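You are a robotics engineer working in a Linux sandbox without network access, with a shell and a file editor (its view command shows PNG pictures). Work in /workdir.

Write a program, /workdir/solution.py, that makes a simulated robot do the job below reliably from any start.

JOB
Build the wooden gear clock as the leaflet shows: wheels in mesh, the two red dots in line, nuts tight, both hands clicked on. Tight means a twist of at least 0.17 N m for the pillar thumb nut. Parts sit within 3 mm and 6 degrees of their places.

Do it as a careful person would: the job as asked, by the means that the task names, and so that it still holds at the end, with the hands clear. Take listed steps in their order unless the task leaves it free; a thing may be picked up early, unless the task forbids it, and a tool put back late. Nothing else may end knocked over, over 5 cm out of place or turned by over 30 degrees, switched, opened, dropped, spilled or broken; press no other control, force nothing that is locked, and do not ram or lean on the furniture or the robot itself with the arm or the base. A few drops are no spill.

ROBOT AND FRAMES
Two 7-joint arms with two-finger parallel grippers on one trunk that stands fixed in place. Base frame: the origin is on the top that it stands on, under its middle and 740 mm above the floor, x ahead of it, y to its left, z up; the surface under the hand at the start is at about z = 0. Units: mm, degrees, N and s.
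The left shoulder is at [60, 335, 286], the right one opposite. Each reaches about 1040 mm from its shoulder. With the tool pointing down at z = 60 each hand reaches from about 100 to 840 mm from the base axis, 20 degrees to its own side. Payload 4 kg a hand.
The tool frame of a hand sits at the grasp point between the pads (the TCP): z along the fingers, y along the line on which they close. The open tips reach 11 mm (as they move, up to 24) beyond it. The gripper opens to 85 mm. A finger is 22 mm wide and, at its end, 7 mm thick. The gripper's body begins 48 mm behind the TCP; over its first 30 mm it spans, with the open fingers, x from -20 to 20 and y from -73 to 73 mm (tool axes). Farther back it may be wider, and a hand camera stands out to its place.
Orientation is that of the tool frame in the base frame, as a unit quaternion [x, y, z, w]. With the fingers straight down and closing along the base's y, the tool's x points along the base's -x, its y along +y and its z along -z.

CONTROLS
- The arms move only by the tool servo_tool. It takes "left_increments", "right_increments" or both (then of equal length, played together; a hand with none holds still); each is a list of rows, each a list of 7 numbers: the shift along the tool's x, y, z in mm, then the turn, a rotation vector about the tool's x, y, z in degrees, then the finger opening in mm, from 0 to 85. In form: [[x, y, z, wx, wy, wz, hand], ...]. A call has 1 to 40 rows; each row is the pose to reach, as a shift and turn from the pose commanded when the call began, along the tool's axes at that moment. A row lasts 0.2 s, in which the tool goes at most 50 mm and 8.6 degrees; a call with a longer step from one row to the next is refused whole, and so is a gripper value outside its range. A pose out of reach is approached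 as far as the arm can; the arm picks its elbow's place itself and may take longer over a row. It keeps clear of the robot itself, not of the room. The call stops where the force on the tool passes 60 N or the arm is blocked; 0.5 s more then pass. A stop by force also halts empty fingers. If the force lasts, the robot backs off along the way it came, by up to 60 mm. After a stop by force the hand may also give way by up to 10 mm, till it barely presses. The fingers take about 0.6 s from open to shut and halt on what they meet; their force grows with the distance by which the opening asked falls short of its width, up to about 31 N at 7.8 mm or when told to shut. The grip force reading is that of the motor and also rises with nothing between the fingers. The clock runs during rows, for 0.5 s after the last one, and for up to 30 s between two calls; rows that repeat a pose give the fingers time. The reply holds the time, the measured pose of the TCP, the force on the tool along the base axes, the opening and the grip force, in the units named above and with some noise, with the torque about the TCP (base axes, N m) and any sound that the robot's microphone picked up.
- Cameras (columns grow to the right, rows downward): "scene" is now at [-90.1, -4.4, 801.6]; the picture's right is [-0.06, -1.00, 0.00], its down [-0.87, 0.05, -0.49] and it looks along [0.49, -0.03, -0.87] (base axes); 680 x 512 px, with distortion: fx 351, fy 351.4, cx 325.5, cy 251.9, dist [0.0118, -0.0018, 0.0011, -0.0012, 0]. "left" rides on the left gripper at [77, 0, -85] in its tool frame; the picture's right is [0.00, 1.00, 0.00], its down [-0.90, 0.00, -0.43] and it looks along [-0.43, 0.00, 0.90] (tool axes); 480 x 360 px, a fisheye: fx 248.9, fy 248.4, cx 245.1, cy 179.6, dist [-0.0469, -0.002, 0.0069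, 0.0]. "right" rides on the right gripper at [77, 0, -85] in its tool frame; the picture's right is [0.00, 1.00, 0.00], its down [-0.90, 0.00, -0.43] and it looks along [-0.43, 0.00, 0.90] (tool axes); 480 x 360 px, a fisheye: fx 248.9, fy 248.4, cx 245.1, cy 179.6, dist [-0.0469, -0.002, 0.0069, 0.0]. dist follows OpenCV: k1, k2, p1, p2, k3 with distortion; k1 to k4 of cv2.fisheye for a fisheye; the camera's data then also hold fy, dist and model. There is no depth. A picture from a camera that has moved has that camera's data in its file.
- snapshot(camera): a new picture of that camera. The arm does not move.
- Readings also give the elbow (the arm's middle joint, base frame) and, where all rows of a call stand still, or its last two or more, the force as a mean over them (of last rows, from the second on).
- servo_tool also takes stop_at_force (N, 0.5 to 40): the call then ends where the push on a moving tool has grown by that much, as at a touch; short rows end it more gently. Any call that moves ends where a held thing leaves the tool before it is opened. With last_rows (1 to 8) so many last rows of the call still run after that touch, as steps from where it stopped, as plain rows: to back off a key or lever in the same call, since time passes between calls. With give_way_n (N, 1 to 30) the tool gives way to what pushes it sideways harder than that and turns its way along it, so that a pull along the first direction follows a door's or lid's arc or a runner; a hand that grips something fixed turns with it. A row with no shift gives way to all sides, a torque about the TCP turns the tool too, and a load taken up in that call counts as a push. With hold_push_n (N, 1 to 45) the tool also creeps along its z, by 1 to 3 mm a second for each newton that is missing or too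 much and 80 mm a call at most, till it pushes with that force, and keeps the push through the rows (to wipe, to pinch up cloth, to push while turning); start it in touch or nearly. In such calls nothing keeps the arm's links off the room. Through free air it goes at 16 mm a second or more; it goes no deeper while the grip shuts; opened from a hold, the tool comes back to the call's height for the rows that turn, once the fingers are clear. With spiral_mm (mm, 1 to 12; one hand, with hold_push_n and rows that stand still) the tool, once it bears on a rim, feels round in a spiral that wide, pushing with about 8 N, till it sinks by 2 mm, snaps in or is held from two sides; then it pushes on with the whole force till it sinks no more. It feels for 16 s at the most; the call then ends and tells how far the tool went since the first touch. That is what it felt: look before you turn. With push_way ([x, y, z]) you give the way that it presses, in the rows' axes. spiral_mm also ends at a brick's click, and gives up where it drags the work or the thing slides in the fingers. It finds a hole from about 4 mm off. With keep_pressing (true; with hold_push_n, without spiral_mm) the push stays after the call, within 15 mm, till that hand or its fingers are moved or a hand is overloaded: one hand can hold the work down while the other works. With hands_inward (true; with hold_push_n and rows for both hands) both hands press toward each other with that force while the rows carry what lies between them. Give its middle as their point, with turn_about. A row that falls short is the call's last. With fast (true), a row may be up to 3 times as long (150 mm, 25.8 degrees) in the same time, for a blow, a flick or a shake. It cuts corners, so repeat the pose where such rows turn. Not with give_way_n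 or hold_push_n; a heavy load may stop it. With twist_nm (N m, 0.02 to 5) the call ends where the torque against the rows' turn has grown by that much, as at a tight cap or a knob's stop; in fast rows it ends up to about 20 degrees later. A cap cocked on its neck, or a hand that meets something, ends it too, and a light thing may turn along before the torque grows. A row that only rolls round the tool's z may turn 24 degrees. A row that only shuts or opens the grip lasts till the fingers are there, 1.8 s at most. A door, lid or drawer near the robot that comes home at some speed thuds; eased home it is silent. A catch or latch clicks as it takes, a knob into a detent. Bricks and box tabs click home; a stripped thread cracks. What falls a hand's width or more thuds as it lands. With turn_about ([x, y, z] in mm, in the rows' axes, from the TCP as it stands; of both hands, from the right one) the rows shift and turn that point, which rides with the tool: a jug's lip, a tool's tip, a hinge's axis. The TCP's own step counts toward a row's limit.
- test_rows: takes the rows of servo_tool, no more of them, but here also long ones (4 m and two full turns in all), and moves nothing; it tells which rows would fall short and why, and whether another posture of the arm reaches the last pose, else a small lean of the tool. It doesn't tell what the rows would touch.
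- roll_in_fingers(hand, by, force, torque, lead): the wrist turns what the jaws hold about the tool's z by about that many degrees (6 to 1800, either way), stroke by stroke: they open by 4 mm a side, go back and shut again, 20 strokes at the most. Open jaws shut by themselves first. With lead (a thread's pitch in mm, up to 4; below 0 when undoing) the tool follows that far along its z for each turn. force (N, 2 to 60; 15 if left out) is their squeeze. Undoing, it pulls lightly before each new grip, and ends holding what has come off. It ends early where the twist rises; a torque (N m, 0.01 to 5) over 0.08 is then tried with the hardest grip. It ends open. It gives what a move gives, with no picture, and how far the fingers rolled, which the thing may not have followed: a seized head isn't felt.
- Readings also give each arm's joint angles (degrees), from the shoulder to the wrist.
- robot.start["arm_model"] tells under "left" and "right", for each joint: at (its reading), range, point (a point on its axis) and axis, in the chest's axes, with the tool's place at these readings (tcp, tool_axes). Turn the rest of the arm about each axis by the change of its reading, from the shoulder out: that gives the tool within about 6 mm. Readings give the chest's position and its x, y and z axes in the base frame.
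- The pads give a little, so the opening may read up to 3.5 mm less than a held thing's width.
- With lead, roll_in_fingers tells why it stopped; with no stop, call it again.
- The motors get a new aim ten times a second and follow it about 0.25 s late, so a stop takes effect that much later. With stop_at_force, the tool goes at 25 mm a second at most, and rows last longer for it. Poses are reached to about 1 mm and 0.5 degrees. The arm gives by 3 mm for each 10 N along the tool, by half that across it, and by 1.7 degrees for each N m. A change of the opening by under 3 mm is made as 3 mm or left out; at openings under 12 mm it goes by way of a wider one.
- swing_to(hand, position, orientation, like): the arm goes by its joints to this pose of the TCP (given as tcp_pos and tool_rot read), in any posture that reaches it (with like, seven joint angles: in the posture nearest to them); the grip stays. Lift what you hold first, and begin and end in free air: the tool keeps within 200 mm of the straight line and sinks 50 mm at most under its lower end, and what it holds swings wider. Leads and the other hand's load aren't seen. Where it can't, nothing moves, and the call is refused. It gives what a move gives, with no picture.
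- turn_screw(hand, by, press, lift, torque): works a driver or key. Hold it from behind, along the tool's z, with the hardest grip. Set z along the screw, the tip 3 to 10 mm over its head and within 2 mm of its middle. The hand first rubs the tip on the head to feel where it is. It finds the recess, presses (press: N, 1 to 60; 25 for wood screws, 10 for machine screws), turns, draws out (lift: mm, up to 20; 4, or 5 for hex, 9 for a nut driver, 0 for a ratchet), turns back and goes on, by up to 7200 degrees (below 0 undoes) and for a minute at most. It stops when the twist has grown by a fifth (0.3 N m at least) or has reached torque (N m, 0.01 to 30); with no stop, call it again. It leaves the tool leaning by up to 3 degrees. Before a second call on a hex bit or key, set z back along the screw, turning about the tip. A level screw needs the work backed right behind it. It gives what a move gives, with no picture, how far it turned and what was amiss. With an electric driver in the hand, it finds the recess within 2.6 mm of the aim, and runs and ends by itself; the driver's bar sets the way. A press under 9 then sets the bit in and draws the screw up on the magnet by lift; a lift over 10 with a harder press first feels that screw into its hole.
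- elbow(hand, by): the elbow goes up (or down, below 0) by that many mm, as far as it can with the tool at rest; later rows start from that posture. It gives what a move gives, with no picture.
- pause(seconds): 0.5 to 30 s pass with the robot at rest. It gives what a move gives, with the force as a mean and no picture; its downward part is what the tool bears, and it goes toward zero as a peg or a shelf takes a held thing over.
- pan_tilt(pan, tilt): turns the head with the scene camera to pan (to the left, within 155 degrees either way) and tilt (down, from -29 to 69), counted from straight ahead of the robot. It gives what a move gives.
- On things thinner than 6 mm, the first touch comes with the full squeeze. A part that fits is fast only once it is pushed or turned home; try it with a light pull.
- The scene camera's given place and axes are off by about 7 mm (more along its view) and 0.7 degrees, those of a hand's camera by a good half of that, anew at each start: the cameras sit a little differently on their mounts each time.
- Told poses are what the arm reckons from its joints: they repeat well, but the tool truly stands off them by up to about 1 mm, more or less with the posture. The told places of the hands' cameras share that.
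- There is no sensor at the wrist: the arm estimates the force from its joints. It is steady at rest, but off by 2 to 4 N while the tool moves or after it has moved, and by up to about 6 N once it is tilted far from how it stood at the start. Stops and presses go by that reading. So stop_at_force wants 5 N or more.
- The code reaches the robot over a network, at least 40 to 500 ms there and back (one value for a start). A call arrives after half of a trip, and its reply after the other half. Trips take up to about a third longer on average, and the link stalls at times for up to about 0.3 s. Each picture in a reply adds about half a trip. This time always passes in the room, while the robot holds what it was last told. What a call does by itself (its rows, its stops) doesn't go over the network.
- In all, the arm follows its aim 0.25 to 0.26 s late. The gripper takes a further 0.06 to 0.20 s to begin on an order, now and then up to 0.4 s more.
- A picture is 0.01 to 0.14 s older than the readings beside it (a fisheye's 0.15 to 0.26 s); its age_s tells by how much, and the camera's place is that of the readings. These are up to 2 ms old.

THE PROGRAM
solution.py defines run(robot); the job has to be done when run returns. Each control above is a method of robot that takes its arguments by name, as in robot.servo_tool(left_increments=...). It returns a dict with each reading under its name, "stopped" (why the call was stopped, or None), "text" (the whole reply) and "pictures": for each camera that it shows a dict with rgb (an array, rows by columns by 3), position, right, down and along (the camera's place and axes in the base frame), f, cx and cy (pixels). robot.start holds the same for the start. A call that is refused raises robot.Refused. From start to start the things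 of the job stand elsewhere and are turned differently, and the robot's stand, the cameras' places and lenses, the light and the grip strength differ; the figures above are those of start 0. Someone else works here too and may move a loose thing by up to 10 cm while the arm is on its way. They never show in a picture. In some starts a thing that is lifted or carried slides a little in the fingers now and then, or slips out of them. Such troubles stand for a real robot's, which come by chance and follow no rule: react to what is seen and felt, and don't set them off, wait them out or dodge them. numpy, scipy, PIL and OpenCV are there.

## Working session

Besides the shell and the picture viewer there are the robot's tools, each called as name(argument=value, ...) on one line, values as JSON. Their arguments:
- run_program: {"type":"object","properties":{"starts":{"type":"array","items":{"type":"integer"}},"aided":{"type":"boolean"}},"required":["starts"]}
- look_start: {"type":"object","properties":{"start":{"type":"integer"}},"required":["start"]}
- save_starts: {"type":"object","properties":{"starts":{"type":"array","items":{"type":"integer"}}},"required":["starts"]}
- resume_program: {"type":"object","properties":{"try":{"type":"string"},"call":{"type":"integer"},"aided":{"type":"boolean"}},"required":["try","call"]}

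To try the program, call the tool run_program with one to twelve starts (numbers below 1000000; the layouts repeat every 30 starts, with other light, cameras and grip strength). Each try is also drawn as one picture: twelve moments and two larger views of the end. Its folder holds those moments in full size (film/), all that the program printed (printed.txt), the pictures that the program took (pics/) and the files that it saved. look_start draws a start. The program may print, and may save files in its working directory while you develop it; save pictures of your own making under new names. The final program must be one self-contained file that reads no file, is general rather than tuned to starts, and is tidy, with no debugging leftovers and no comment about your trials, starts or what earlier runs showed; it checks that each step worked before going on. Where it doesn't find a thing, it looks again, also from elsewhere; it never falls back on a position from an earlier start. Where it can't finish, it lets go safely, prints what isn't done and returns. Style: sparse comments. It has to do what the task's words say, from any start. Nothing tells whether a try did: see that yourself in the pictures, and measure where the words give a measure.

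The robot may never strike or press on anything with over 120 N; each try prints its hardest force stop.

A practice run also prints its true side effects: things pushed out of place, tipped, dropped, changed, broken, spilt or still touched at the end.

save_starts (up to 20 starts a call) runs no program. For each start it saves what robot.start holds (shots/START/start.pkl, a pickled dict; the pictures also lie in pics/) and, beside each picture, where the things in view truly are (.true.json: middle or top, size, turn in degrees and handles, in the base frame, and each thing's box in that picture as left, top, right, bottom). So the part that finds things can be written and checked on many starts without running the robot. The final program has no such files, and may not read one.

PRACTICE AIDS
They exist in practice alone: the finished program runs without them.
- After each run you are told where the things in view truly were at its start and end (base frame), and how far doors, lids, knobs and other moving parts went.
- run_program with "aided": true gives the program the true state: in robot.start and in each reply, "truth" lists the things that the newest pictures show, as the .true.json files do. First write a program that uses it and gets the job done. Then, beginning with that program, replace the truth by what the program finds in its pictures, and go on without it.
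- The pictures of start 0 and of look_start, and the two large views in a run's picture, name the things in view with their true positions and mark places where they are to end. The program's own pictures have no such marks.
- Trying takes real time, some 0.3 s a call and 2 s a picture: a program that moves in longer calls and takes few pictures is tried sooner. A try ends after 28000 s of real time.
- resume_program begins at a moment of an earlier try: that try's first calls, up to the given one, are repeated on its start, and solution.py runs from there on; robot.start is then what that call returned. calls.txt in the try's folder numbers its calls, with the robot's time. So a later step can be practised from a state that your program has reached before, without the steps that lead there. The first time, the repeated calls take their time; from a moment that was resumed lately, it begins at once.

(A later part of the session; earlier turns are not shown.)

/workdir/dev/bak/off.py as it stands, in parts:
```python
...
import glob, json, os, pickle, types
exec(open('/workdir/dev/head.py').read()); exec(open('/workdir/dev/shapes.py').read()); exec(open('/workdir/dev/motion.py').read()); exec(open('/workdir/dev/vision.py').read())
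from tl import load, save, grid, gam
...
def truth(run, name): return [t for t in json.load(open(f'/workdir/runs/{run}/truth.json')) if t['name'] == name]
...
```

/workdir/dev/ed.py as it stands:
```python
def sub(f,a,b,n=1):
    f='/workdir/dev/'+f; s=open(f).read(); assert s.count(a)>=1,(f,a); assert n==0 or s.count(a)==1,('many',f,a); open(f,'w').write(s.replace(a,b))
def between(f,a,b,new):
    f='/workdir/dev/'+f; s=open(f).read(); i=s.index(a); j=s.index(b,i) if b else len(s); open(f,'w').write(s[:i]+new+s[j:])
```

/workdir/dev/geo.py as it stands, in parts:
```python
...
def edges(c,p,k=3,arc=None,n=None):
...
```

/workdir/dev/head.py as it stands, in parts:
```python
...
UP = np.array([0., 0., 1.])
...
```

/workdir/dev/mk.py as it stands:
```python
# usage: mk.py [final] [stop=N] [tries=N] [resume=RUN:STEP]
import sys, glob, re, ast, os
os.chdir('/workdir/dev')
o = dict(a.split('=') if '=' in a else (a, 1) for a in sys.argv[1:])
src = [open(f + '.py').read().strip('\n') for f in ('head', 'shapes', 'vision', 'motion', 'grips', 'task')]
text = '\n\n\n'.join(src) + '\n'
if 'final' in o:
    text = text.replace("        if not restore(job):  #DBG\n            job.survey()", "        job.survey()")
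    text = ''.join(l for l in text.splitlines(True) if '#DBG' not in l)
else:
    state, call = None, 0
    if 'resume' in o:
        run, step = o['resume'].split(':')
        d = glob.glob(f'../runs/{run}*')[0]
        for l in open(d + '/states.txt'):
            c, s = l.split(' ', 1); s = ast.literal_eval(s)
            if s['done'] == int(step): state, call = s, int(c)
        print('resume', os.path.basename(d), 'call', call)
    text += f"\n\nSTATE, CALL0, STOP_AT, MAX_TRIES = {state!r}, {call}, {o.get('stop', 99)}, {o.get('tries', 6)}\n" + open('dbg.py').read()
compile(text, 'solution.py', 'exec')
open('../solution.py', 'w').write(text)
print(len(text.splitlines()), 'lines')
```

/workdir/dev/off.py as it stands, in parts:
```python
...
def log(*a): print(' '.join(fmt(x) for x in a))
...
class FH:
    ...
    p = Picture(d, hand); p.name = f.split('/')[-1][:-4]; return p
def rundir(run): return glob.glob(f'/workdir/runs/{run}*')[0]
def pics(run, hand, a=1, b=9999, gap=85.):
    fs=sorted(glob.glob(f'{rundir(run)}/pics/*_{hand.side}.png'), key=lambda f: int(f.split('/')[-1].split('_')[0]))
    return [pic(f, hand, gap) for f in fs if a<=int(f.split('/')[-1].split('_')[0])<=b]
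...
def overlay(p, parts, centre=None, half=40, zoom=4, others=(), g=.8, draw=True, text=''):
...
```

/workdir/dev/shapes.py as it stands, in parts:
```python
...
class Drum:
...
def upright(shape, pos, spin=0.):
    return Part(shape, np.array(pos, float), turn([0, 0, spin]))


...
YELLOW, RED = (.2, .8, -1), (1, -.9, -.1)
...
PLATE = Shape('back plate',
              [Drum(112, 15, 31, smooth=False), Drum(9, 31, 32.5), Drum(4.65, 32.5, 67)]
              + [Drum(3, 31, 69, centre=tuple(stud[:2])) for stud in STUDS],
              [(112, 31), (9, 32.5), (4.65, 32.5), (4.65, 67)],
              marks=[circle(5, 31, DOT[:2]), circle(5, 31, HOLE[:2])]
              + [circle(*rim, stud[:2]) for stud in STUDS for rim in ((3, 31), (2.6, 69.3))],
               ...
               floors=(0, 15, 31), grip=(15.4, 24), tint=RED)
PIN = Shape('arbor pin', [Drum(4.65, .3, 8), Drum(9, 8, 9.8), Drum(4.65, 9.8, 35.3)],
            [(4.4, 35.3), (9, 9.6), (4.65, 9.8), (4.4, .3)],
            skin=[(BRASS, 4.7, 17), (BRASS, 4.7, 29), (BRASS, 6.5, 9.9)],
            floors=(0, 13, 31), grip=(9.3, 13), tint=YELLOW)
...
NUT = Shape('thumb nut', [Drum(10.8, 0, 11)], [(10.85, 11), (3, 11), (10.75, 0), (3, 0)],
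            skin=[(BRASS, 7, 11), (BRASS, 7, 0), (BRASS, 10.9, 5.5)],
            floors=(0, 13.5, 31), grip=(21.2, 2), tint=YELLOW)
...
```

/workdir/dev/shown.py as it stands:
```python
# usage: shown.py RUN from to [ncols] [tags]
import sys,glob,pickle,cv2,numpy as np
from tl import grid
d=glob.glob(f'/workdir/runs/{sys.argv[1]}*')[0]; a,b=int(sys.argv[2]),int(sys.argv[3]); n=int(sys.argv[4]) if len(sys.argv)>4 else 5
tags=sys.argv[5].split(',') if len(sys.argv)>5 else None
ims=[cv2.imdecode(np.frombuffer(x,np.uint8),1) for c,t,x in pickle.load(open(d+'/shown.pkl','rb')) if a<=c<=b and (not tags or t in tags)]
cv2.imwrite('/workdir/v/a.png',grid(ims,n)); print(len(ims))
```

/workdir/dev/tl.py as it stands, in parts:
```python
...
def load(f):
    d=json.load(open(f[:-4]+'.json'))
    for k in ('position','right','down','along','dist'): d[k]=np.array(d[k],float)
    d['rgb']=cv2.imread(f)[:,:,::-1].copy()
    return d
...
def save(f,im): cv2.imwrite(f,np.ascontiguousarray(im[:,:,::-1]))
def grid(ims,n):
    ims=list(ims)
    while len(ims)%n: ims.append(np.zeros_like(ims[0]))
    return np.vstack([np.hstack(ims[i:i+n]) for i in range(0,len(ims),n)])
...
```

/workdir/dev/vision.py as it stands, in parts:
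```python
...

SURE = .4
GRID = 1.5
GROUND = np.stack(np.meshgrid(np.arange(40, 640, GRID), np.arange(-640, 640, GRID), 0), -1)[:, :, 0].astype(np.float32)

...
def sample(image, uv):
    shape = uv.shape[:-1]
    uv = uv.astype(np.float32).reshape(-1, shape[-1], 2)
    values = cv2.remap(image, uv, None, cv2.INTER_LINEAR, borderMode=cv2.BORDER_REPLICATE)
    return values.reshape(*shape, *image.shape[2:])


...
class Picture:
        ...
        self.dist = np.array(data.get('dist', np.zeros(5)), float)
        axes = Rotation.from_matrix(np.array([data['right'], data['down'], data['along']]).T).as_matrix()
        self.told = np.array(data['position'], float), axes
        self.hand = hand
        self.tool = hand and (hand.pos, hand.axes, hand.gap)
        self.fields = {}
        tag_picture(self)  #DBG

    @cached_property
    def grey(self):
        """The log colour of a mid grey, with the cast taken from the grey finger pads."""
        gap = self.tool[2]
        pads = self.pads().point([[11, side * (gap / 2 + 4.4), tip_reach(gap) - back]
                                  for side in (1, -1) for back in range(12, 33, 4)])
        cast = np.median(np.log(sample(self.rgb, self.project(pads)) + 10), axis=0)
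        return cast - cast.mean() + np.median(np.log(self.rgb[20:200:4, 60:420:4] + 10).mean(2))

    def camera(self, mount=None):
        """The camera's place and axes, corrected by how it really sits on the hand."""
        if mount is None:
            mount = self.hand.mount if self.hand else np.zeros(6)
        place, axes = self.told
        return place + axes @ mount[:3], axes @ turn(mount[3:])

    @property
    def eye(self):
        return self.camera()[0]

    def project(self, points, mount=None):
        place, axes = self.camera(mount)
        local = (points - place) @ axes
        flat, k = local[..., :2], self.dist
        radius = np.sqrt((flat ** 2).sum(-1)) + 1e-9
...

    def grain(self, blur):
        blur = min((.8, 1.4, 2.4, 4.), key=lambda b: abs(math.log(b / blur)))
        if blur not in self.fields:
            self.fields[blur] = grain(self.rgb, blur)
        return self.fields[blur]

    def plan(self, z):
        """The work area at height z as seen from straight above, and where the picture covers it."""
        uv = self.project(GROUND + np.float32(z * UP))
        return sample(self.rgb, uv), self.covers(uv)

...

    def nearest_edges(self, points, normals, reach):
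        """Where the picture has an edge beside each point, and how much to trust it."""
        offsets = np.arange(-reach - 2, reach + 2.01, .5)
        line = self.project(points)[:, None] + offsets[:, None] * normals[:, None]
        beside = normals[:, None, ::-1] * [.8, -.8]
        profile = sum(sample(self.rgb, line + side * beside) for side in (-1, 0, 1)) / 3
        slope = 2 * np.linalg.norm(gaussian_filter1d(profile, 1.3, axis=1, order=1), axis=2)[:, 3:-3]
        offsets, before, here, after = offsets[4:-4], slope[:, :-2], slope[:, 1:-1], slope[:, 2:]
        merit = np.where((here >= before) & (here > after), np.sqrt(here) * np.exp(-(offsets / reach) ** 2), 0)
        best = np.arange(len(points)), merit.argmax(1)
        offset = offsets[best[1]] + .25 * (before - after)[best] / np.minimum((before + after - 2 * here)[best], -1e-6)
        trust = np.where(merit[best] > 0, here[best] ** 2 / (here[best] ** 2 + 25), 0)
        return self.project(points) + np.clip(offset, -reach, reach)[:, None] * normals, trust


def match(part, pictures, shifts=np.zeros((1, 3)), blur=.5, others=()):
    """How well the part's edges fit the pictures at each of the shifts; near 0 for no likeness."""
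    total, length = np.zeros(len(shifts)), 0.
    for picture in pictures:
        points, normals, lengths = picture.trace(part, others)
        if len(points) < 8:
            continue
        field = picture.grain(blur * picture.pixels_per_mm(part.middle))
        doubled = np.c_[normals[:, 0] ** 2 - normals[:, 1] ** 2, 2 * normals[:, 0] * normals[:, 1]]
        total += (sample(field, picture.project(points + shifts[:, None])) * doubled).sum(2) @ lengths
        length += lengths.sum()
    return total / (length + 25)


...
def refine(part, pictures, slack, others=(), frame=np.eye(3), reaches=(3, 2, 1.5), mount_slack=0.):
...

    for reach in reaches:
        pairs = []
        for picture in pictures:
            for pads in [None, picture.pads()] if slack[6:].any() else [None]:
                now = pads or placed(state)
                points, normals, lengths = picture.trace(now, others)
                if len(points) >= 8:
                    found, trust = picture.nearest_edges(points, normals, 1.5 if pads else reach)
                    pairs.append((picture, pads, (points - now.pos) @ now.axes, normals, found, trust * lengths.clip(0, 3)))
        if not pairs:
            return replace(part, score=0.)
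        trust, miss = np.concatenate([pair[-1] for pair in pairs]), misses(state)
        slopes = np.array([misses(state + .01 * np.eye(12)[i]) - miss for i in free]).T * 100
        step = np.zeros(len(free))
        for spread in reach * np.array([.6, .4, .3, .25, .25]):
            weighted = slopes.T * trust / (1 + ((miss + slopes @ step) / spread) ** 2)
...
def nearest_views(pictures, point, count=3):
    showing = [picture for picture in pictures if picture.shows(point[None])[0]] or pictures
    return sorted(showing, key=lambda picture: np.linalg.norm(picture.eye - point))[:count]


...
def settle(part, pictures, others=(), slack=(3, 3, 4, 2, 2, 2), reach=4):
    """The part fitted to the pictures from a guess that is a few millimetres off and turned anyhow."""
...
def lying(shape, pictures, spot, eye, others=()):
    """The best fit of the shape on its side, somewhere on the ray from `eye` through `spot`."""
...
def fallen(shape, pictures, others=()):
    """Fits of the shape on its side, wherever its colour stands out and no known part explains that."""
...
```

View /workdir/v/a.png

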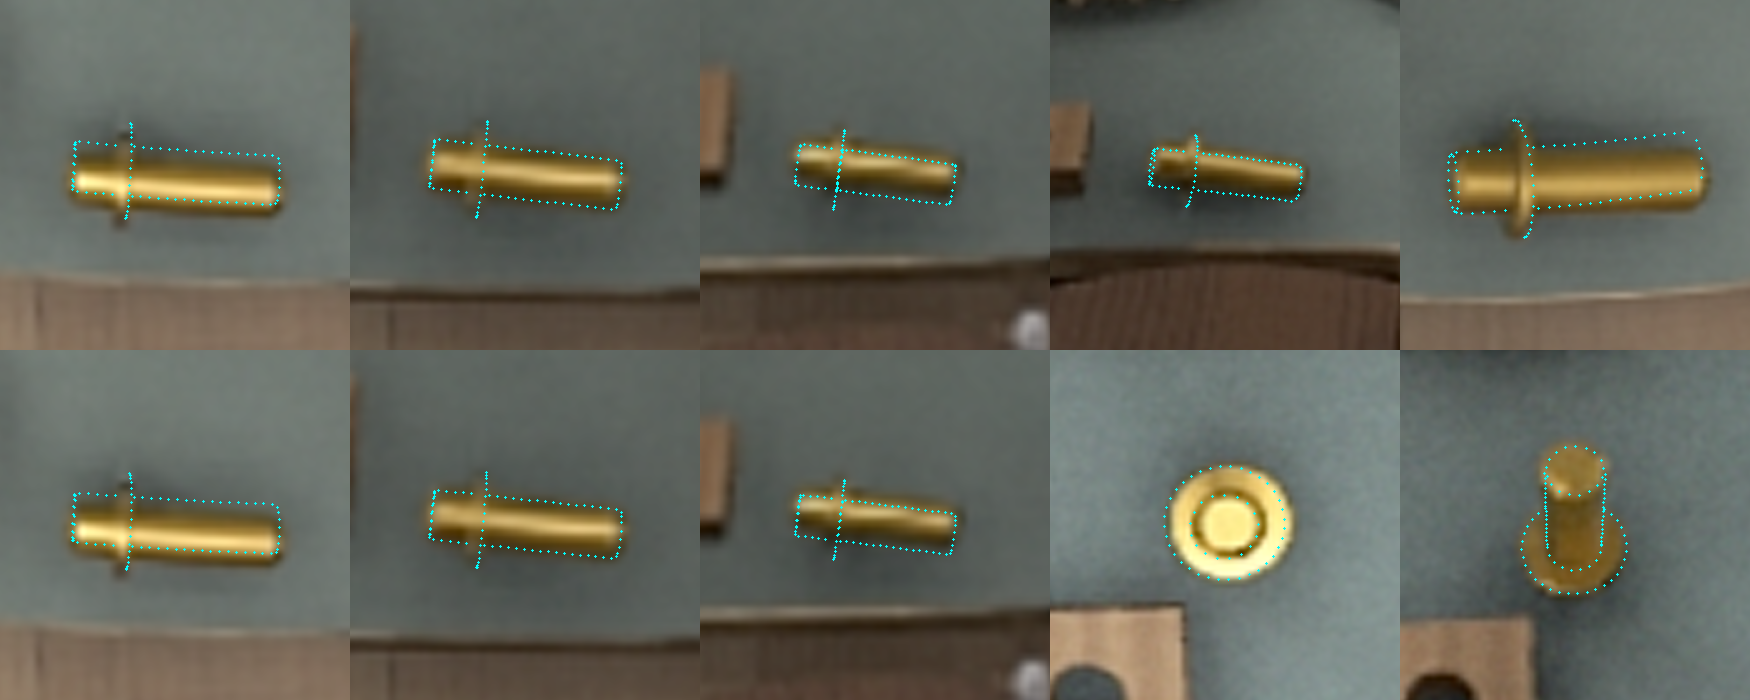

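```bash
cd /workdir/dev; python3 - <<'E'
from ed import *
between('vision.py',"    def grain(self, blur):","    def plan(",'''    @cached_property
    def matt(self):
        """The picture with its brightness evened out, so that highlights on brass make no edges."""
        rgb = self.rgb + 15
        return rgb * (110 / rgb.mean(2, keepdims=True)) ** MATT - 15

    def colours(self, shape):
        return self.matt if shape.tint == YELLOW else self.rgb

    def grain(self, shape, blur):
        blur = min((.8, 1.4, 2.4, 4.), key=lambda b: abs(math.log(b / blur)))
        key = blur, shape.tint == YELLOW
        if key not in self.fields:
            self.fields[key] = grain(self.colours(shape), blur)
        return self.fields[key]

''')
sub('vision.py',"def nearest_edges(self, points, normals, reach):","def nearest_edges(self, shape, points, normals, reach):")
sub('vision.py',"sum(sample(self.rgb, line + side * beside)","sum(sample(self.colours(shape), line + side * beside)")
sub('vision.py',"picture.grain(blur *","picture.grain(part.shape, blur *")
sub('vision.py',"picture.nearest_edges(points,","picture.nearest_edges(now.shape, points,")
sub('vision.py',"SURE = .4\n","SURE = .4\nMATT = .75\n")
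E
cat > t10.py <<'E'
import off
from off import *
off.MATT=float(sys.argv[1])
MS=pickle.load(open('ms.pkl','rb')); ims=[]
def T(run,name): return [t for t in json.load(open(f'/workdir/runs/{run}/truth.json')) if t['name']==name]
H=FH('left'); H.mount=np.array([-1.86,2.09,9.32,-0.48,0.26,0.38]); P=pics('017_start34',H,1,30)
F=fallen(PIN,P,[upright(PLATE,[268,-45.6,0])]); print([(f.middle-[268,116,19],round(f.tilt),round(f.score,2)) for f in F[:2]])
P=pics('017_start34',H,125,136); f=lying(PIN,P,np.array([267.4,116.9,17.62]),P[0].eye); print(f.middle-[268,116,19],f.tilt,f.score); ims+=[overlay(p,[f],half=35,zoom=4) for p in P]
H=FH('left'); H.mount=np.array([1.50,-0.17,-4.75,0.46,0.18,-0.75]); P=pics('017_start30',H,155,172)[-2:]
f=settle(upright(PIN,[292,258,10]),P,slack=(3,3,4,0,0,2)); print(f.pos,f.score); ims+=[overlay(p,[f],half=35,zoom=4) for p in P]
for (run,sd),(m,pp,pa) in MS.items():
    H=FH(sd); H.mount=m; P=pics(run,H); out=''
    sh,name=(PIN,'brass arbor pin') if sd=='left' else (NUT,'pillar thumb nut')
    for t in T(run,name):
        c=np.array(t['centre']); V=nearest_views(P,c)
        f=settle(upright(sh,c-UP*sh.height/2+[1,1,1]),V,slack=(3,3,4,0,0,2)) if t['tilt']<20 else lying(sh,V,c,V[0].eye)
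        out+=' | %s T%.0f/%d %.2f'%((f.middle-c).round(1),f.tilt,t['tilt'],f.score)
        if sd=='left' or t['tilt']>20: ims+=[overlay(p,[f],half=35,zoom=4) for p in V[:2]]
    print(run,sh.name,out)
save('../v/a.png',grid(ims,6))
E
python3 t10.py 0 > /tmp/a0 & sleep 8; python3 t10.py .75 > /tmp/a1; wait; cat /tmp/a0; echo; cat /tmp/a1
```

```text
[(array([-1.66,  1.1 , -3.9 ]), 101, np.float64(0.33)), (array([ 90.49, 159.48,  -4.6 ]), 97, np.float64(0.25))]
[-0.88  0.81 -1.75] 101.0144204522954 0.416667661829829
[291.16 257.95  10.59] 0.646021411969107
015_start1 arbor pin  | [ 2.8 -1.1 -0.1] T0/0 0.01
015_start1 thumb nut  | [-3.5 -2.8  0.4] T0/0 0.01 | [3.5 5.9 3.3] T0/0 0.03 | [-4.4 -6.   2.1] T86/90 0.06
015_start15 arbor pin  | [ 2.7 -1.8 -1.1] T131/127 0.48
015_start15 thumb nut  | [ 0.1  0.2 -0.3] T0/0 0.88 | [ 0.3  0.1 -0.7] T0/0 0.85 | [ 0.4  0.3 -0.9] T0/0 0.86
015_start20 arbor pin  | [-0.2  1.3 -3. ] T101/99 0.56
015_start20 thumb nut  | [ 0.1  0.9 -0.1] T0/0 0.87 | [ 1.   1.  -0.8] T0/0 0.85 | [ 1.1  0.1 -2.1] T0/0 0.86
015_start25 arbor pin  | [-2.2 -0.8 -1.1] T0/0 0.71
015_start25 thumb nut  | [ 0.7  0.2 -1.2] T0/0 0.85 | [ 1.   0.3 -2. ] T0/0 0.87 | [ 0.7 -0.2 -2.2] T0/0 0.86
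015_start4 arbor pin  | [-1.3 -1.9 -0.6] T95/99 0.54
015_start4 thumb nut  | [-0.5 -0.1  0. ] T0/0 0.80 | [0.1 0.4 0.1] T0/0 0.89 | [ 0.3  0.1 -2.4] T0/0 0.83
015_start5 arbor pin  | [-0.1 -0.5 -1.8] T0/0 0.68
015_start5 thumb nut  | [ 0.3  0.3 -0.5] T0/0 0.84 | [ 0.4  0.4 -0.8] T0/0 0.88 | [0.2 1.4 0.4] T0/0 0.77

[(array([-1.19, -0.6 ,  1.5 ]), 101, np.float64(0.54)), (array([100.83, 102.13,  17.3 ]), 111, np.float64(0.13))]
[-0.5  -0.08  0.72] 99.23174036283355 0.6308959974878553
[291.23 257.95  10.5 ] 0.6077068543478013
015_start1 arbor pin  | [3.4 6.7 2.5] T0/0 0.01
015_start1 thumb nut  | [-4.4 -3.2  1.8] T0/0 0.01 | [3.3 6.  3.3] T0/0 0.03 | [-4.3 -8.5  1.9] T86/90 0.02
015_start15 arbor pin  | [ 1.7 -1.7 -1. ] T121/127 0.44
015_start15 thumb nut  | [ 0.1  0.2 -0.1] T0/0 0.83 | [ 0.3  0.2 -0.3] T0/0 0.78 | [ 0.4  0.3 -0.8] T0/0 0.79
015_start20 arbor pin  | [0.  1.7 0.5] T99/99 0.59
015_start20 thumb nut  | [ 0.1  0.9 -0. ] T0/0 0.82 | [ 1.   1.  -0.7] T0/0 0.79 | [ 1.   0.1 -2. ] T0/0 0.82
015_start25 arbor pin  | [-2.1 -0.7 -1. ] T0/0 0.60
015_start25 thumb nut  | [ 0.6 -0.1  0.1] T0/0 0.78 | [ 0.8  0.3 -0.6] T0/0 0.75 | [ 0.8 -0.  -1.1] T0/0 0.71
015_start4 arbor pin  | [-0.3 -1.8 -0.4] T98/99 0.54
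015_start4 thumb nut  | [-0.5 -0.6  1.8] T0/0 0.76 | [0.2 0.3 1.7] T0/0 0.76 | [ 0.3  0.2 -2. ] T0/0 0.78
015_start5 arbor pin  | [-0.4 -1.  -0.9] T0/0 0.62
015_start5 thumb nut  | [ 0.3  0.2 -0. ] T0/0 0.80 | [ 0.3  0.5 -0.1] T0/0 0.80 | [0.2 1.4 0.4] T0/0 0.71
```

View /workdir/v/a.png

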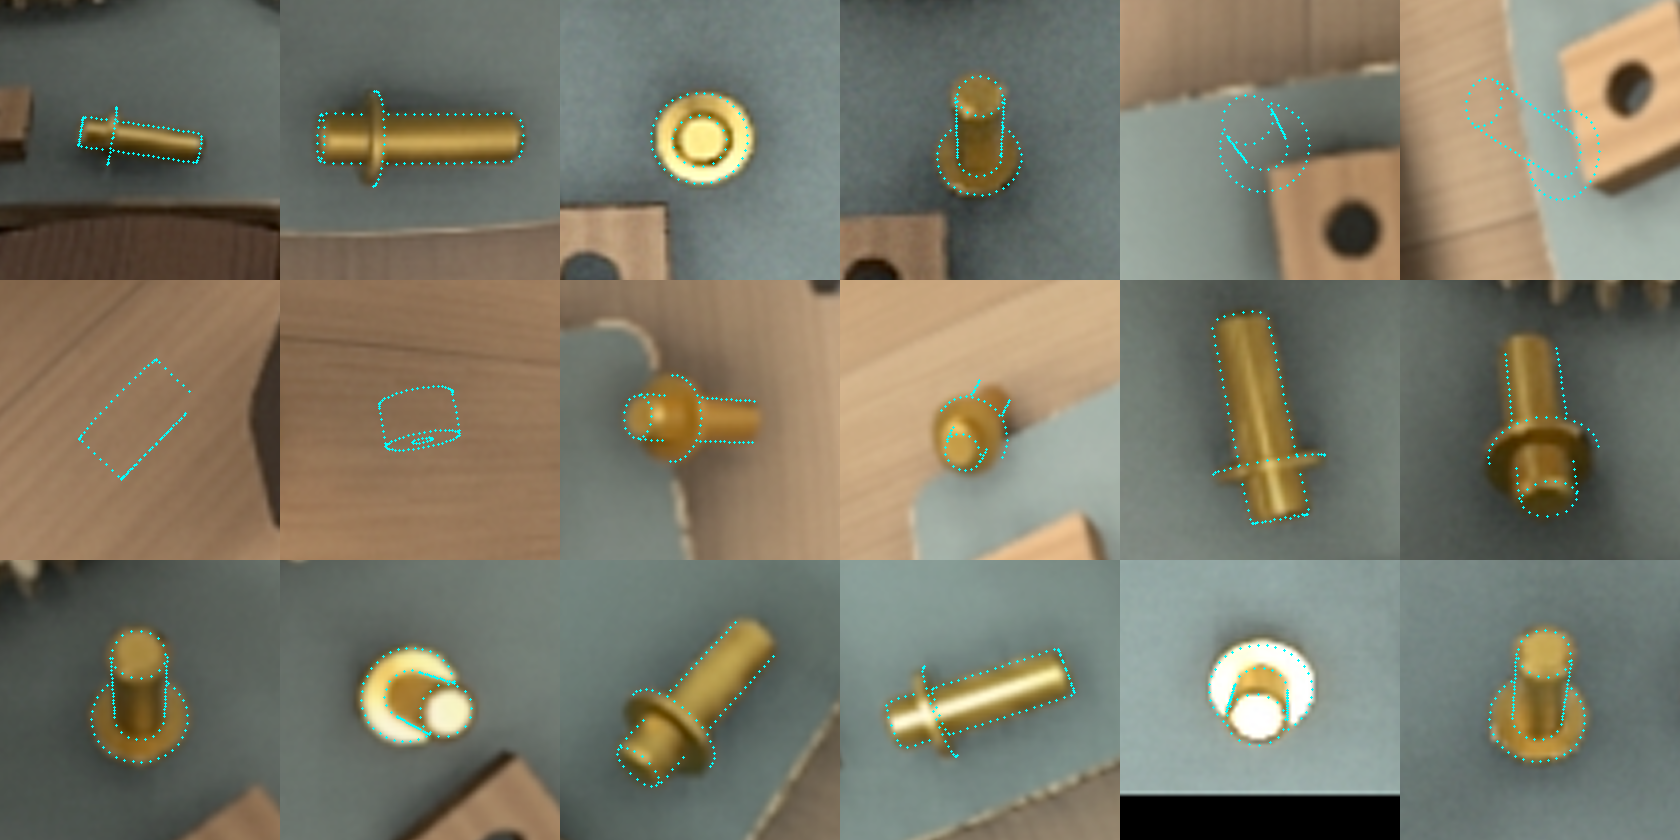

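```bash
cd /workdir/dev; python3 - <<'E'
from ed import *
sub('shapes.py',"""[Drum(4.65, .3, 8), Drum(9, 8, 9.8), Drum(4.65, 9.8, 35.3)],
            [(4.4, 35.3), (9, 9.6), (4.65, 9.8), (4.4, .3)],""","""[Drum(4.65, .4, 8), Drum(9, 8, 9.8), Drum(4.65, 9.8, 35.4)],
            [(4.6, 35.4), (9, 9.6), (4.65, 9.8), (4.6, .4)],""")
sub('off.py',"def rundir(run): return glob.glob(f'/workdir/runs/{run}*')[0]","def rundir(run): return sorted(glob.glob(f'/workdir/runs/{run}*'))[0]")
sub('vision.py',"MATT = .75\n","")
sub('vision.py',"** MATT","** .75")
E
sed -i "s/d=glob.glob(\(f'[^']*'\))\[0\]/d=sorted(glob.glob(\1))[0]/" shown.py sheet.py; sed -i "s/d = glob.glob(\(f'[^']*'\))\[0\]/d = sorted(glob.glob(\1))[0]/" mk.py; python3 mk.py tries=3
```

```text
1594 lines
```

run_program(starts=[60,31,33,35,40,50], aided=true)

```text
start 60: the program ran to its end; ended at 1414 s after 859 calls; force stops 0; side effects: none; picture: runs/018_start60/film.png
truly, at the start (base frame, mm): walnut back plate middle [304.0, 41.0, 35.0], turned -94.0 degrees; brass arbor pin middle [290.0, 259.0, 30.0], turned 39.0 degrees; cannon pinion middle [392.0, 240.0, 44.0], turned -91.0 degrees; minute wheel middle [282.0, 352.0, 30.0], turned -91.0 degrees; hour wheel middle [404.0, 350.0, 38.0], turned -91.0 degrees; chapter ring middle [403.0, -225.0, 23.0], turned -90.0 degrees; ring pillar middle [221.0, -156.0, 24.0], turned 38.0 degrees; ring pillar middle [248.0, -205.0, 27.0], turned -90.0 degrees; ring pillar middle [248.0, -285.0, 27.0], turned -90.0 degrees; pillar thumb nut middle [265.0, -170.0, 18.0], turned 178.0 degrees; pillar thumb nut middle [248.0, -245.0, 21.0], turned -90.0 degrees; pillar thumb nut middle [237.0, -373.0, 6.0], turned 92.0 degrees;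 short black pointer middle [388.0, -199.0, 23.0], turned -90.0 degrees; long black pointer middle [404.0, -251.0, 23.0], turned -90.0 degrees; gear clock leaflet middle [593.0, 130.0, 133.0], turned -88.0 degrees; chapter ring board middle [363.0, -225.0, 12.0], turned -90.0 degrees
truly, at the end (base frame, mm): walnut back plate middle [304.0, 33.0, 35.0], turned -93.0 degrees; brass arbor pin middle [264.0, 78.0, 41.0], turned 43.0 degrees; cannon pinion middle [304.0, 33.0, 59.0], turned -91.0 degrees; minute wheel middle [264.0, 78.0, 43.0], turned -90.0 degrees; hour wheel middle [305.0, 33.0, 60.0], turned -96.0 degrees; chapter ring middle [305.0, 33.0, 58.0], turned -93.0 degrees; ring pillar middle [214.0, 14.0, 43.0], turned 38.0 degrees; ring pillar middle [366.0, -35.0, 43.0], turned -80.0 degrees; ring pillar middle [333.0, 121.0, 43.0], turned -90.0 degrees; pillar thumb nut middle [333.0, 121.0, 66.0], turned 166.0 degrees; pillar thumb nut middle [366.0, -36.0, 66.0], turned -96.0 degrees; pillar thumb nut middle [240.0, -377.0, 6.0], turned 105.0 degrees; short black pointer middle [388.0, -199.0, 23.0], turned -90.0 degrees; long black pointer middle [404.0, -251.0, 23.0], turned -90.0 degrees; wheel rack middle [343.0, 306.0, 13.0], turned -91.0 degrees; green cloth middle [232.0, 679.0, 17.0], its own corners [[191.0, 794.0, 1.0], [220.0, 702.0, 1.0], [348.0, 583.0, 1.0], [167.0, 642.0, 1.0]], 25% lying open
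Stopped at thumb nut: it does not go onto its seat.
Not fitted: thumb nut, short hand, long hand.

start 31: the program ran to its end; ended at 359 s after 255 calls; force stops 0; side effects: none; picture: runs/018_start31/film.png
truly, at the start (base frame, mm): walnut back plate middle [319.0, -16.0, 35.0], turned -95.0 degrees; brass arbor pin middle [245.0, 248.0, 30.0], turned -62.0 degrees; cannon pinion middle [389.0, 191.0, 44.0], turned -99.0 degrees; minute wheel middle [294.0, 316.0, 30.0], turned -99.0 degrees; hour wheel middle [415.0, 298.0, 38.0], turned -99.0 degrees; chapter ring middle [403.0, -275.0, 23.0], turned -90.0 degrees; ring pillar middle [248.0, -175.0, 27.0], turned -90.0 degrees; ring pillar middle [248.0, -255.0, 27.0], turned -90.0 degrees; ring pillar middle [248.0, -335.0, 27.0], turned -90.0 degrees; pillar thumb nut middle [248.0, -215.0, 21.0], turned -90.0 degrees; pillar thumb nut middle [248.0, -295.0, 21.0], turned -90.0 degrees; pillar thumb nut middle [221.0, -409.0, 10.0], turned 176.0 degrees; short black pointer middle [388.0, -249.0, 23.0], turned -90.0 degrees; long black pointer middle [404.0, -301.0, 23.0], turned -90.0 degrees; gear clock leaflet middle [626.0, 5.0, 133.0], turned -89.0 degrees; chapter ring board middle [363.0, -275.0, 12.0], turned -90.0 degrees
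truly, at the end (base frame, mm): walnut back plate middle [319.0, -16.0, 35.0], turned -95.0 degrees; brass arbor pin middle [274.0, 52.0, 39.0], turned 55.0 degrees; cannon pinion middle [320.0, -15.0, 59.0], turned -75.0 degrees; minute wheel middle [294.0, 316.0, 30.0], turned -99.0 degrees; hour wheel middle [415.0, 298.0, 38.0], turned -99.0 degrees; chapter ring middle [403.0, -275.0, 23.0], turned -90.0 degrees; ring pillar middle [248.0, -175.0, 27.0], turned -90.0 degrees; ring pillar middle [248.0, -255.0, 27.0], turned -90.0 degrees; ring pillar middle [248.0, -335.0, 27.0], turned -90.0 degrees; pillar thumb nut middle [248.0, -215.0, 21.0], turned -90.0 degrees; pillar thumb nut middle [248.0, -295.0, 21.0], turned -90.0 degrees; pillar thumb nut middle [221.0, -409.0, 10.0], turned 176.0 degrees; short black pointer middle [388.0, -249.0, 23.0], turned -90.0 degrees; long black pointer middle [404.0, -301.0, 23.0], turned -90.0 degrees; green cloth middle [232.0, 629.0, 17.0], its own corners [[191.0, 744.0, 1.0], [220.0, 652.0, 1.0], [348.0, 533.0, 1.0], [168.0, 592.0, 1.0]], 25% lying open; chapter ring board middle [363.0, -275.0, 12.0], turned -90.0 degrees
Stopped at arbor pin: the left hand cannot get at it.
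Not fitted: arbor pin, minute wheel, hour wheel, ring pillar, ring pillar, ring pillar, chapter ring, thumb nut, thumb nut, thumb nut, short hand, long hand.

start 33: the program ran to its end; ended at 1419 s after 863 calls; force stops 0; side effects: none; picture: runs/018_start33/film.png
truly, at the start (base frame, mm): walnut back plate middle [303.0, -15.0, 35.0], turned -89.0 degrees; brass arbor pin middle [362.0, 169.0, 30.0], turned -173.0 degrees; cannon pinion middle [402.0, 168.0, 44.0], turned -90.0 degrees; minute wheel middle [291.0, 279.0, 30.0], turned -90.0 degrees; hour wheel middle [413.0, 278.0, 38.0], turned -90.0 degrees; chapter ring middle [403.0, -275.0, 23.0], turned -90.0 degrees; ring pillar middle [248.0, -175.0, 27.0], turned -90.0 degrees; ring pillar middle [229.0, -253.0, 24.0], turned 38.0 degrees; ring pillar middle [233.0, -335.0, 25.0], turned 1.0 degrees; pillar thumb nut middle [248.0, -215.0, 21.0], turned -90.0 degrees; pillar thumb nut middle [272.0, -298.0, 18.0], turned -14.0 degrees; pillar thumb nut middle [240.0, -429.0, 6.0], turned -166.0 degrees; short black pointer middle [388.0, -249.0, 23.0], turned -90.0 degrees; long black pointer middle [404.0, -301.0, 23.0], turned -90.0 degrees; chapter ring board middle [363.0, -275.0, 12.0], turned -90.0 degrees; gear clock leaflet middle [623.0, -27.0, 133.0], turned -90.0 degrees
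truly, at the end (base frame, mm): walnut back plate middle [301.0, -15.0, 35.0], turned -89.0 degrees; brass arbor pin middle [258.0, 26.0, 41.0], turned -168.0 degrees; cannon pinion middle [302.0, -15.0, 59.0], turned -75.0 degrees; minute wheel middle [259.0, 27.0, 43.0], turned -90.0 degrees; hour wheel middle [302.0, -16.0, 60.0], turned -103.0 degrees; chapter ring middle [302.0, -16.0, 58.0], turned -90.0 degrees; ring pillar middle [367.0, -80.0, 43.0], turned -96.0 degrees; ring pillar middle [213.0, -40.0, 43.0], turned 37.0 degrees; pillar thumb nut middle [368.0, -80.0, 66.0], turned -98.0 degrees; pillar thumb nut middle [212.0, -40.0, 66.0], turned -17.0 degrees; pillar thumb nut middle [324.0, 74.0, 66.0], turned -171.0 degrees; short black pointer middle [311.0, -2.0, 74.0], turned -35.0 degrees; long black pointer middle [311.0, -78.0, 61.0], turned 60.0 degrees; green cloth middle [232.0, 629.0, 17.0], its own corners [[191.0, 744.0, 1.0], [220.0, 652.0, 1.0], [348.0, 533.0, 1.0], [167.0, 592.0, 1.0]], 25% lying open; chapter ring board middle [363.0, -275.0, 12.0], turned -90.0 degrees; wheel rack middle [352.0, 233.0, 13.0], turned -90.0 degrees
Stopped at long hand: the part slipped out of the fingers.
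Not fitted: long hand.

start 35: the program ran to its end; ended at 1730 s after 856 calls; force stops 0; side effects: none; picture: runs/018_start35/film.png
truly, at the start (base frame, mm): walnut back plate middle [315.0, -58.0, 35.0], turned -1.0 degrees; brass arbor pin middle [345.0, 144.0, 30.0], turned 123.0 degrees; cannon pinion middle [390.0, 131.0, 44.0], turned -91.0 degrees; minute wheel middle [280.0, 243.0, 30.0], turned -91.0 degrees; hour wheel middle [402.0, 241.0, 38.0], turned -91.0 degrees; chapter ring middle [403.0, -325.0, 23.0], turned -90.0 degrees; ring pillar middle [248.0, -225.0, 27.0], turned -90.0 degrees; ring pillar middle [219.0, -391.0, 24.0], turned 166.0 degrees; ring pillar middle [266.0, -379.0, 24.0], turned -75.0 degrees; pillar thumb nut middle [248.0, -265.0, 21.0], turned -90.0 degrees; pillar thumb nut middle [248.0, -345.0, 21.0], turned -90.0 degrees; pillar thumb nut middle [204.0, -499.0, 6.0], turned -68.0 degrees; short black pointer middle [388.0, -299.0, 23.0], turned -90.0 degrees; long black pointer middle [404.0, -351.0, 23.0], turned -90.0 degrees; gear clock leaflet middle [600.0, 41.0, 133.0], turned -86.0 degrees; wheel rack middle [341.0, 197.0, 13.0], turned -91.0 degrees
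truly, at the end (base frame, mm): walnut back plate middle [316.0, -61.0, 35.0], turned -3.0 degrees; brass arbor pin middle [271.0, -101.0, 41.0], turned 127.0 degrees; cannon pinion middle [316.0, -60.0, 59.0], turned -80.0 degrees; minute wheel middle [272.0, -101.0, 43.0], turned -94.0 degrees; hour wheel middle [316.0, -60.0, 60.0], turned -93.0 degrees; chapter ring middle [316.0, -60.0, 58.0], turned -2.0 degrees; ring pillar middle [384.0, 2.0, 43.0], turned -113.0 degrees; ring pillar middle [335.0, -150.0, 43.0], turned 154.0 degrees; pillar thumb nut middle [228.0, -32.0, 66.0], turned -91.0 degrees; pillar thumb nut middle [384.0, 2.0, 66.0], turned -99.0 degrees; pillar thumb nut middle [336.0, -151.0, 66.0], turned -78.0 degrees; short black pointer middle [303.0, -49.0, 74.0], turned 51.0 degrees; long black pointer middle [346.0, -46.0, 82.0], turned -64.0 degrees; green cloth middle [232.0, 579.0, 17.0], its own corners [[191.0, 694.0, 1.0], [220.0, 602.0, 1.0], [348.0, 483.0, 1.0], [168.0, 542.0, 1.0]], 25% lying open; chapter ring board middle [363.0, -325.0, 12.0], turned -90.0 degrees; wheel rack middle [341.0, 197.0, 13.0], turned -91.0 degrees
The clock is built.

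start 40: the program ran to its end; ended at 445 s after 346 calls; force stops 0; side effects: none; picture: runs/018_start40/film.png
truly, at the start (base frame, mm): walnut back plate middle [333.0, -10.0, 35.0], turned -90.0 degrees; brass arbor pin middle [337.0, 157.0, 30.0], turned -4.0 degrees; cannon pinion middle [393.0, 180.0, 44.0], turned -90.0 degrees; minute wheel middle [281.0, 290.0, 30.0], turned -90.0 degrees; hour wheel middle [403.0, 290.0, 38.0], turned -90.0 degrees; chapter ring middle [403.0, -275.0, 23.0], turned -90.0 degrees; ring pillar middle [248.0, -175.0, 27.0], turned -90.0 degrees; ring pillar middle [248.0, -255.0, 27.0], turned -90.0 degrees; ring pillar middle [248.0, -335.0, 27.0], turned -90.0 degrees; pillar thumb nut middle [248.0, -215.0, 21.0], turned -90.0 degrees; pillar thumb nut middle [248.0, -295.0, 21.0], turned -90.0 degrees; pillar thumb nut middle [169.0, -366.0, 6.0], turned 123.0 degrees; short black pointer middle [388.0, -249.0, 23.0], turned -90.0 degrees; long black pointer middle [404.0, -301.0, 23.0], turned -90.0 degrees; chapter ring board middle [363.0, -275.0, 12.0], turned -90.0 degrees; gear clock leaflet middle [621.0, 36.0, 133.0], turned -89.0 degrees
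truly, at the end (base frame, mm): walnut back plate middle [333.0, -10.0, 35.0], turned -90.0 degrees; brass arbor pin middle [337.0, 157.0, 30.0], turned -4.0 degrees; cannon pinion middle [343.0, -51.0, 44.0], turned 96.0 degrees; minute wheel middle [281.0, 290.0, 30.0], turned -90.0 degrees; hour wheel middle [403.0, 290.0, 38.0], turned -90.0 degrees; chapter ring middle [403.0, -275.0, 23.0], turned -90.0 degrees; ring pillar middle [248.0, -175.0, 27.0], turned -90.0 degrees; ring pillar middle [248.0, -255.0, 27.0], turned -90.0 degrees; ring pillar middle [248.0, -335.0, 27.0], turned -90.0 degrees; pillar thumb nut middle [248.0, -215.0, 21.0], turned -90.0 degrees; pillar thumb nut middle [248.0, -295.0, 21.0], turned -90.0 degrees; pillar thumb nut middle [169.0, -366.0, 6.0], turned 123.0 degrees; short black pointer middle [388.0, -249.0, 23.0], turned -90.0 degrees; long black pointer middle [404.0, -301.0, 23.0], turned -90.0 degrees; green cloth middle [232.0, 629.0, 17.0], its own corners [[191.0, 744.0, 1.0], [220.0, 652.0, 1.0], [348.0, 533.0, 1.0], [167.0, 592.0, 1.0]], 25% lying open; chapter ring board middle [363.0, -275.0, 12.0], turned -90.0 degrees
Stopped at cannon pinion: the fingers did not close on it.
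Not fitted: cannon pinion, arbor pin, minute wheel, hour wheel, ring pillar, ring pillar, ring pillar, chapter ring, thumb nut, thumb nut, thumb nut, short hand, long hand.

start 50: the program ran to its end; ended at 400 s after 234 calls; force stops 0; side effects: none; picture: runs/018_start50/film.png
truly, at the start (base frame, mm): walnut back plate middle [334.0, 44.0, 35.0], turned -86.0 degrees; brass arbor pin middle [264.0, 269.0, 19.0], turned -178.0 degrees; cannon pinion middle [399.0, 231.0, 44.0], turned -90.0 degrees; minute wheel middle [287.0, 340.0, 30.0], turned -90.0 degrees; hour wheel middle [409.0, 341.0, 38.0], turned -90.0 degrees; chapter ring middle [391.0, -230.0, 23.0], turned -93.0 degrees; ring pillar middle [242.0, -122.0, 27.0], turned -93.0 degrees; ring pillar middle [238.0, -202.0, 27.0], turned -93.0 degrees; ring pillar middle [232.0, -299.0, 24.0], turned -24.0 degrees; pillar thumb nut middle [240.0, -162.0, 21.0], turned -93.0 degrees; pillar thumb nut middle [235.0, -242.0, 21.0], turned -93.0 degrees; pillar thumb nut middle [150.0, -329.0, 6.0], turned 36.0 degrees; short black pointer middle [378.0, -203.0, 23.0], turned -93.0 degrees; long black pointer middle [391.0, -256.0, 23.0], turned -93.0 degrees; gear clock leaflet middle [617.0, 123.0, 133.0], turned -90.0 degrees; wheel rack middle [349.0, 295.0, 13.0], turned -90.0 degrees
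truly, at the end (base frame, mm): walnut back plate middle [334.0, 44.0, 35.0], turned -86.0 degrees; brass arbor pin middle [311.0, 97.0, 38.0], turned 120.0 degrees; cannon pinion middle [334.0, 44.0, 59.0], turned -90.0 degrees; minute wheel middle [288.0, 340.0, 30.0], turned -96.0 degrees; hour wheel middle [409.0, 341.0, 38.0], turned -90.0 degrees; chapter ring middle [391.0, -230.0, 23.0], turned -93.0 degrees; ring pillar middle [242.0, -122.0, 27.0], turned -93.0 degrees; ring pillar middle [238.0, -202.0, 27.0], turned -93.0 degrees; ring pillar middle [232.0, -299.0, 24.0], turned -24.0 degrees; pillar thumb nut middle [240.0, -162.0, 21.0], turned -93.0 degrees; pillar thumb nut middle [235.0, -242.0, 21.0], turned -93.0 degrees; pillar thumb nut middle [150.0, -329.0, 6.0], turned 36.0 degrees; short black pointer middle [378.0, -203.0, 23.0], turned -93.0 degrees; long black pointer middle [391.0, -256.0, 23.0], turned -93.0 degrees; wheel rack middle [349.0, 295.0, 13.0], turned -90.0 degrees; green cloth middle [232.0, 679.0, 17.0], its own corners [[191.0, 794.0, 1.0], [220.0, 702.0, 1.0], [348.0, 583.0, 1.0], [168.0, 642.0, 1.0]], 25% lying open
Stopped at arbor pin: it cannot be seated as it lies in the fingers.
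Not fitted: arbor pin, minute wheel, hour wheel, ring pillar, ring pillar, ring pillar, chapter ring, thumb nut, thumb nut, thumb nut, short hand, long hand.
```

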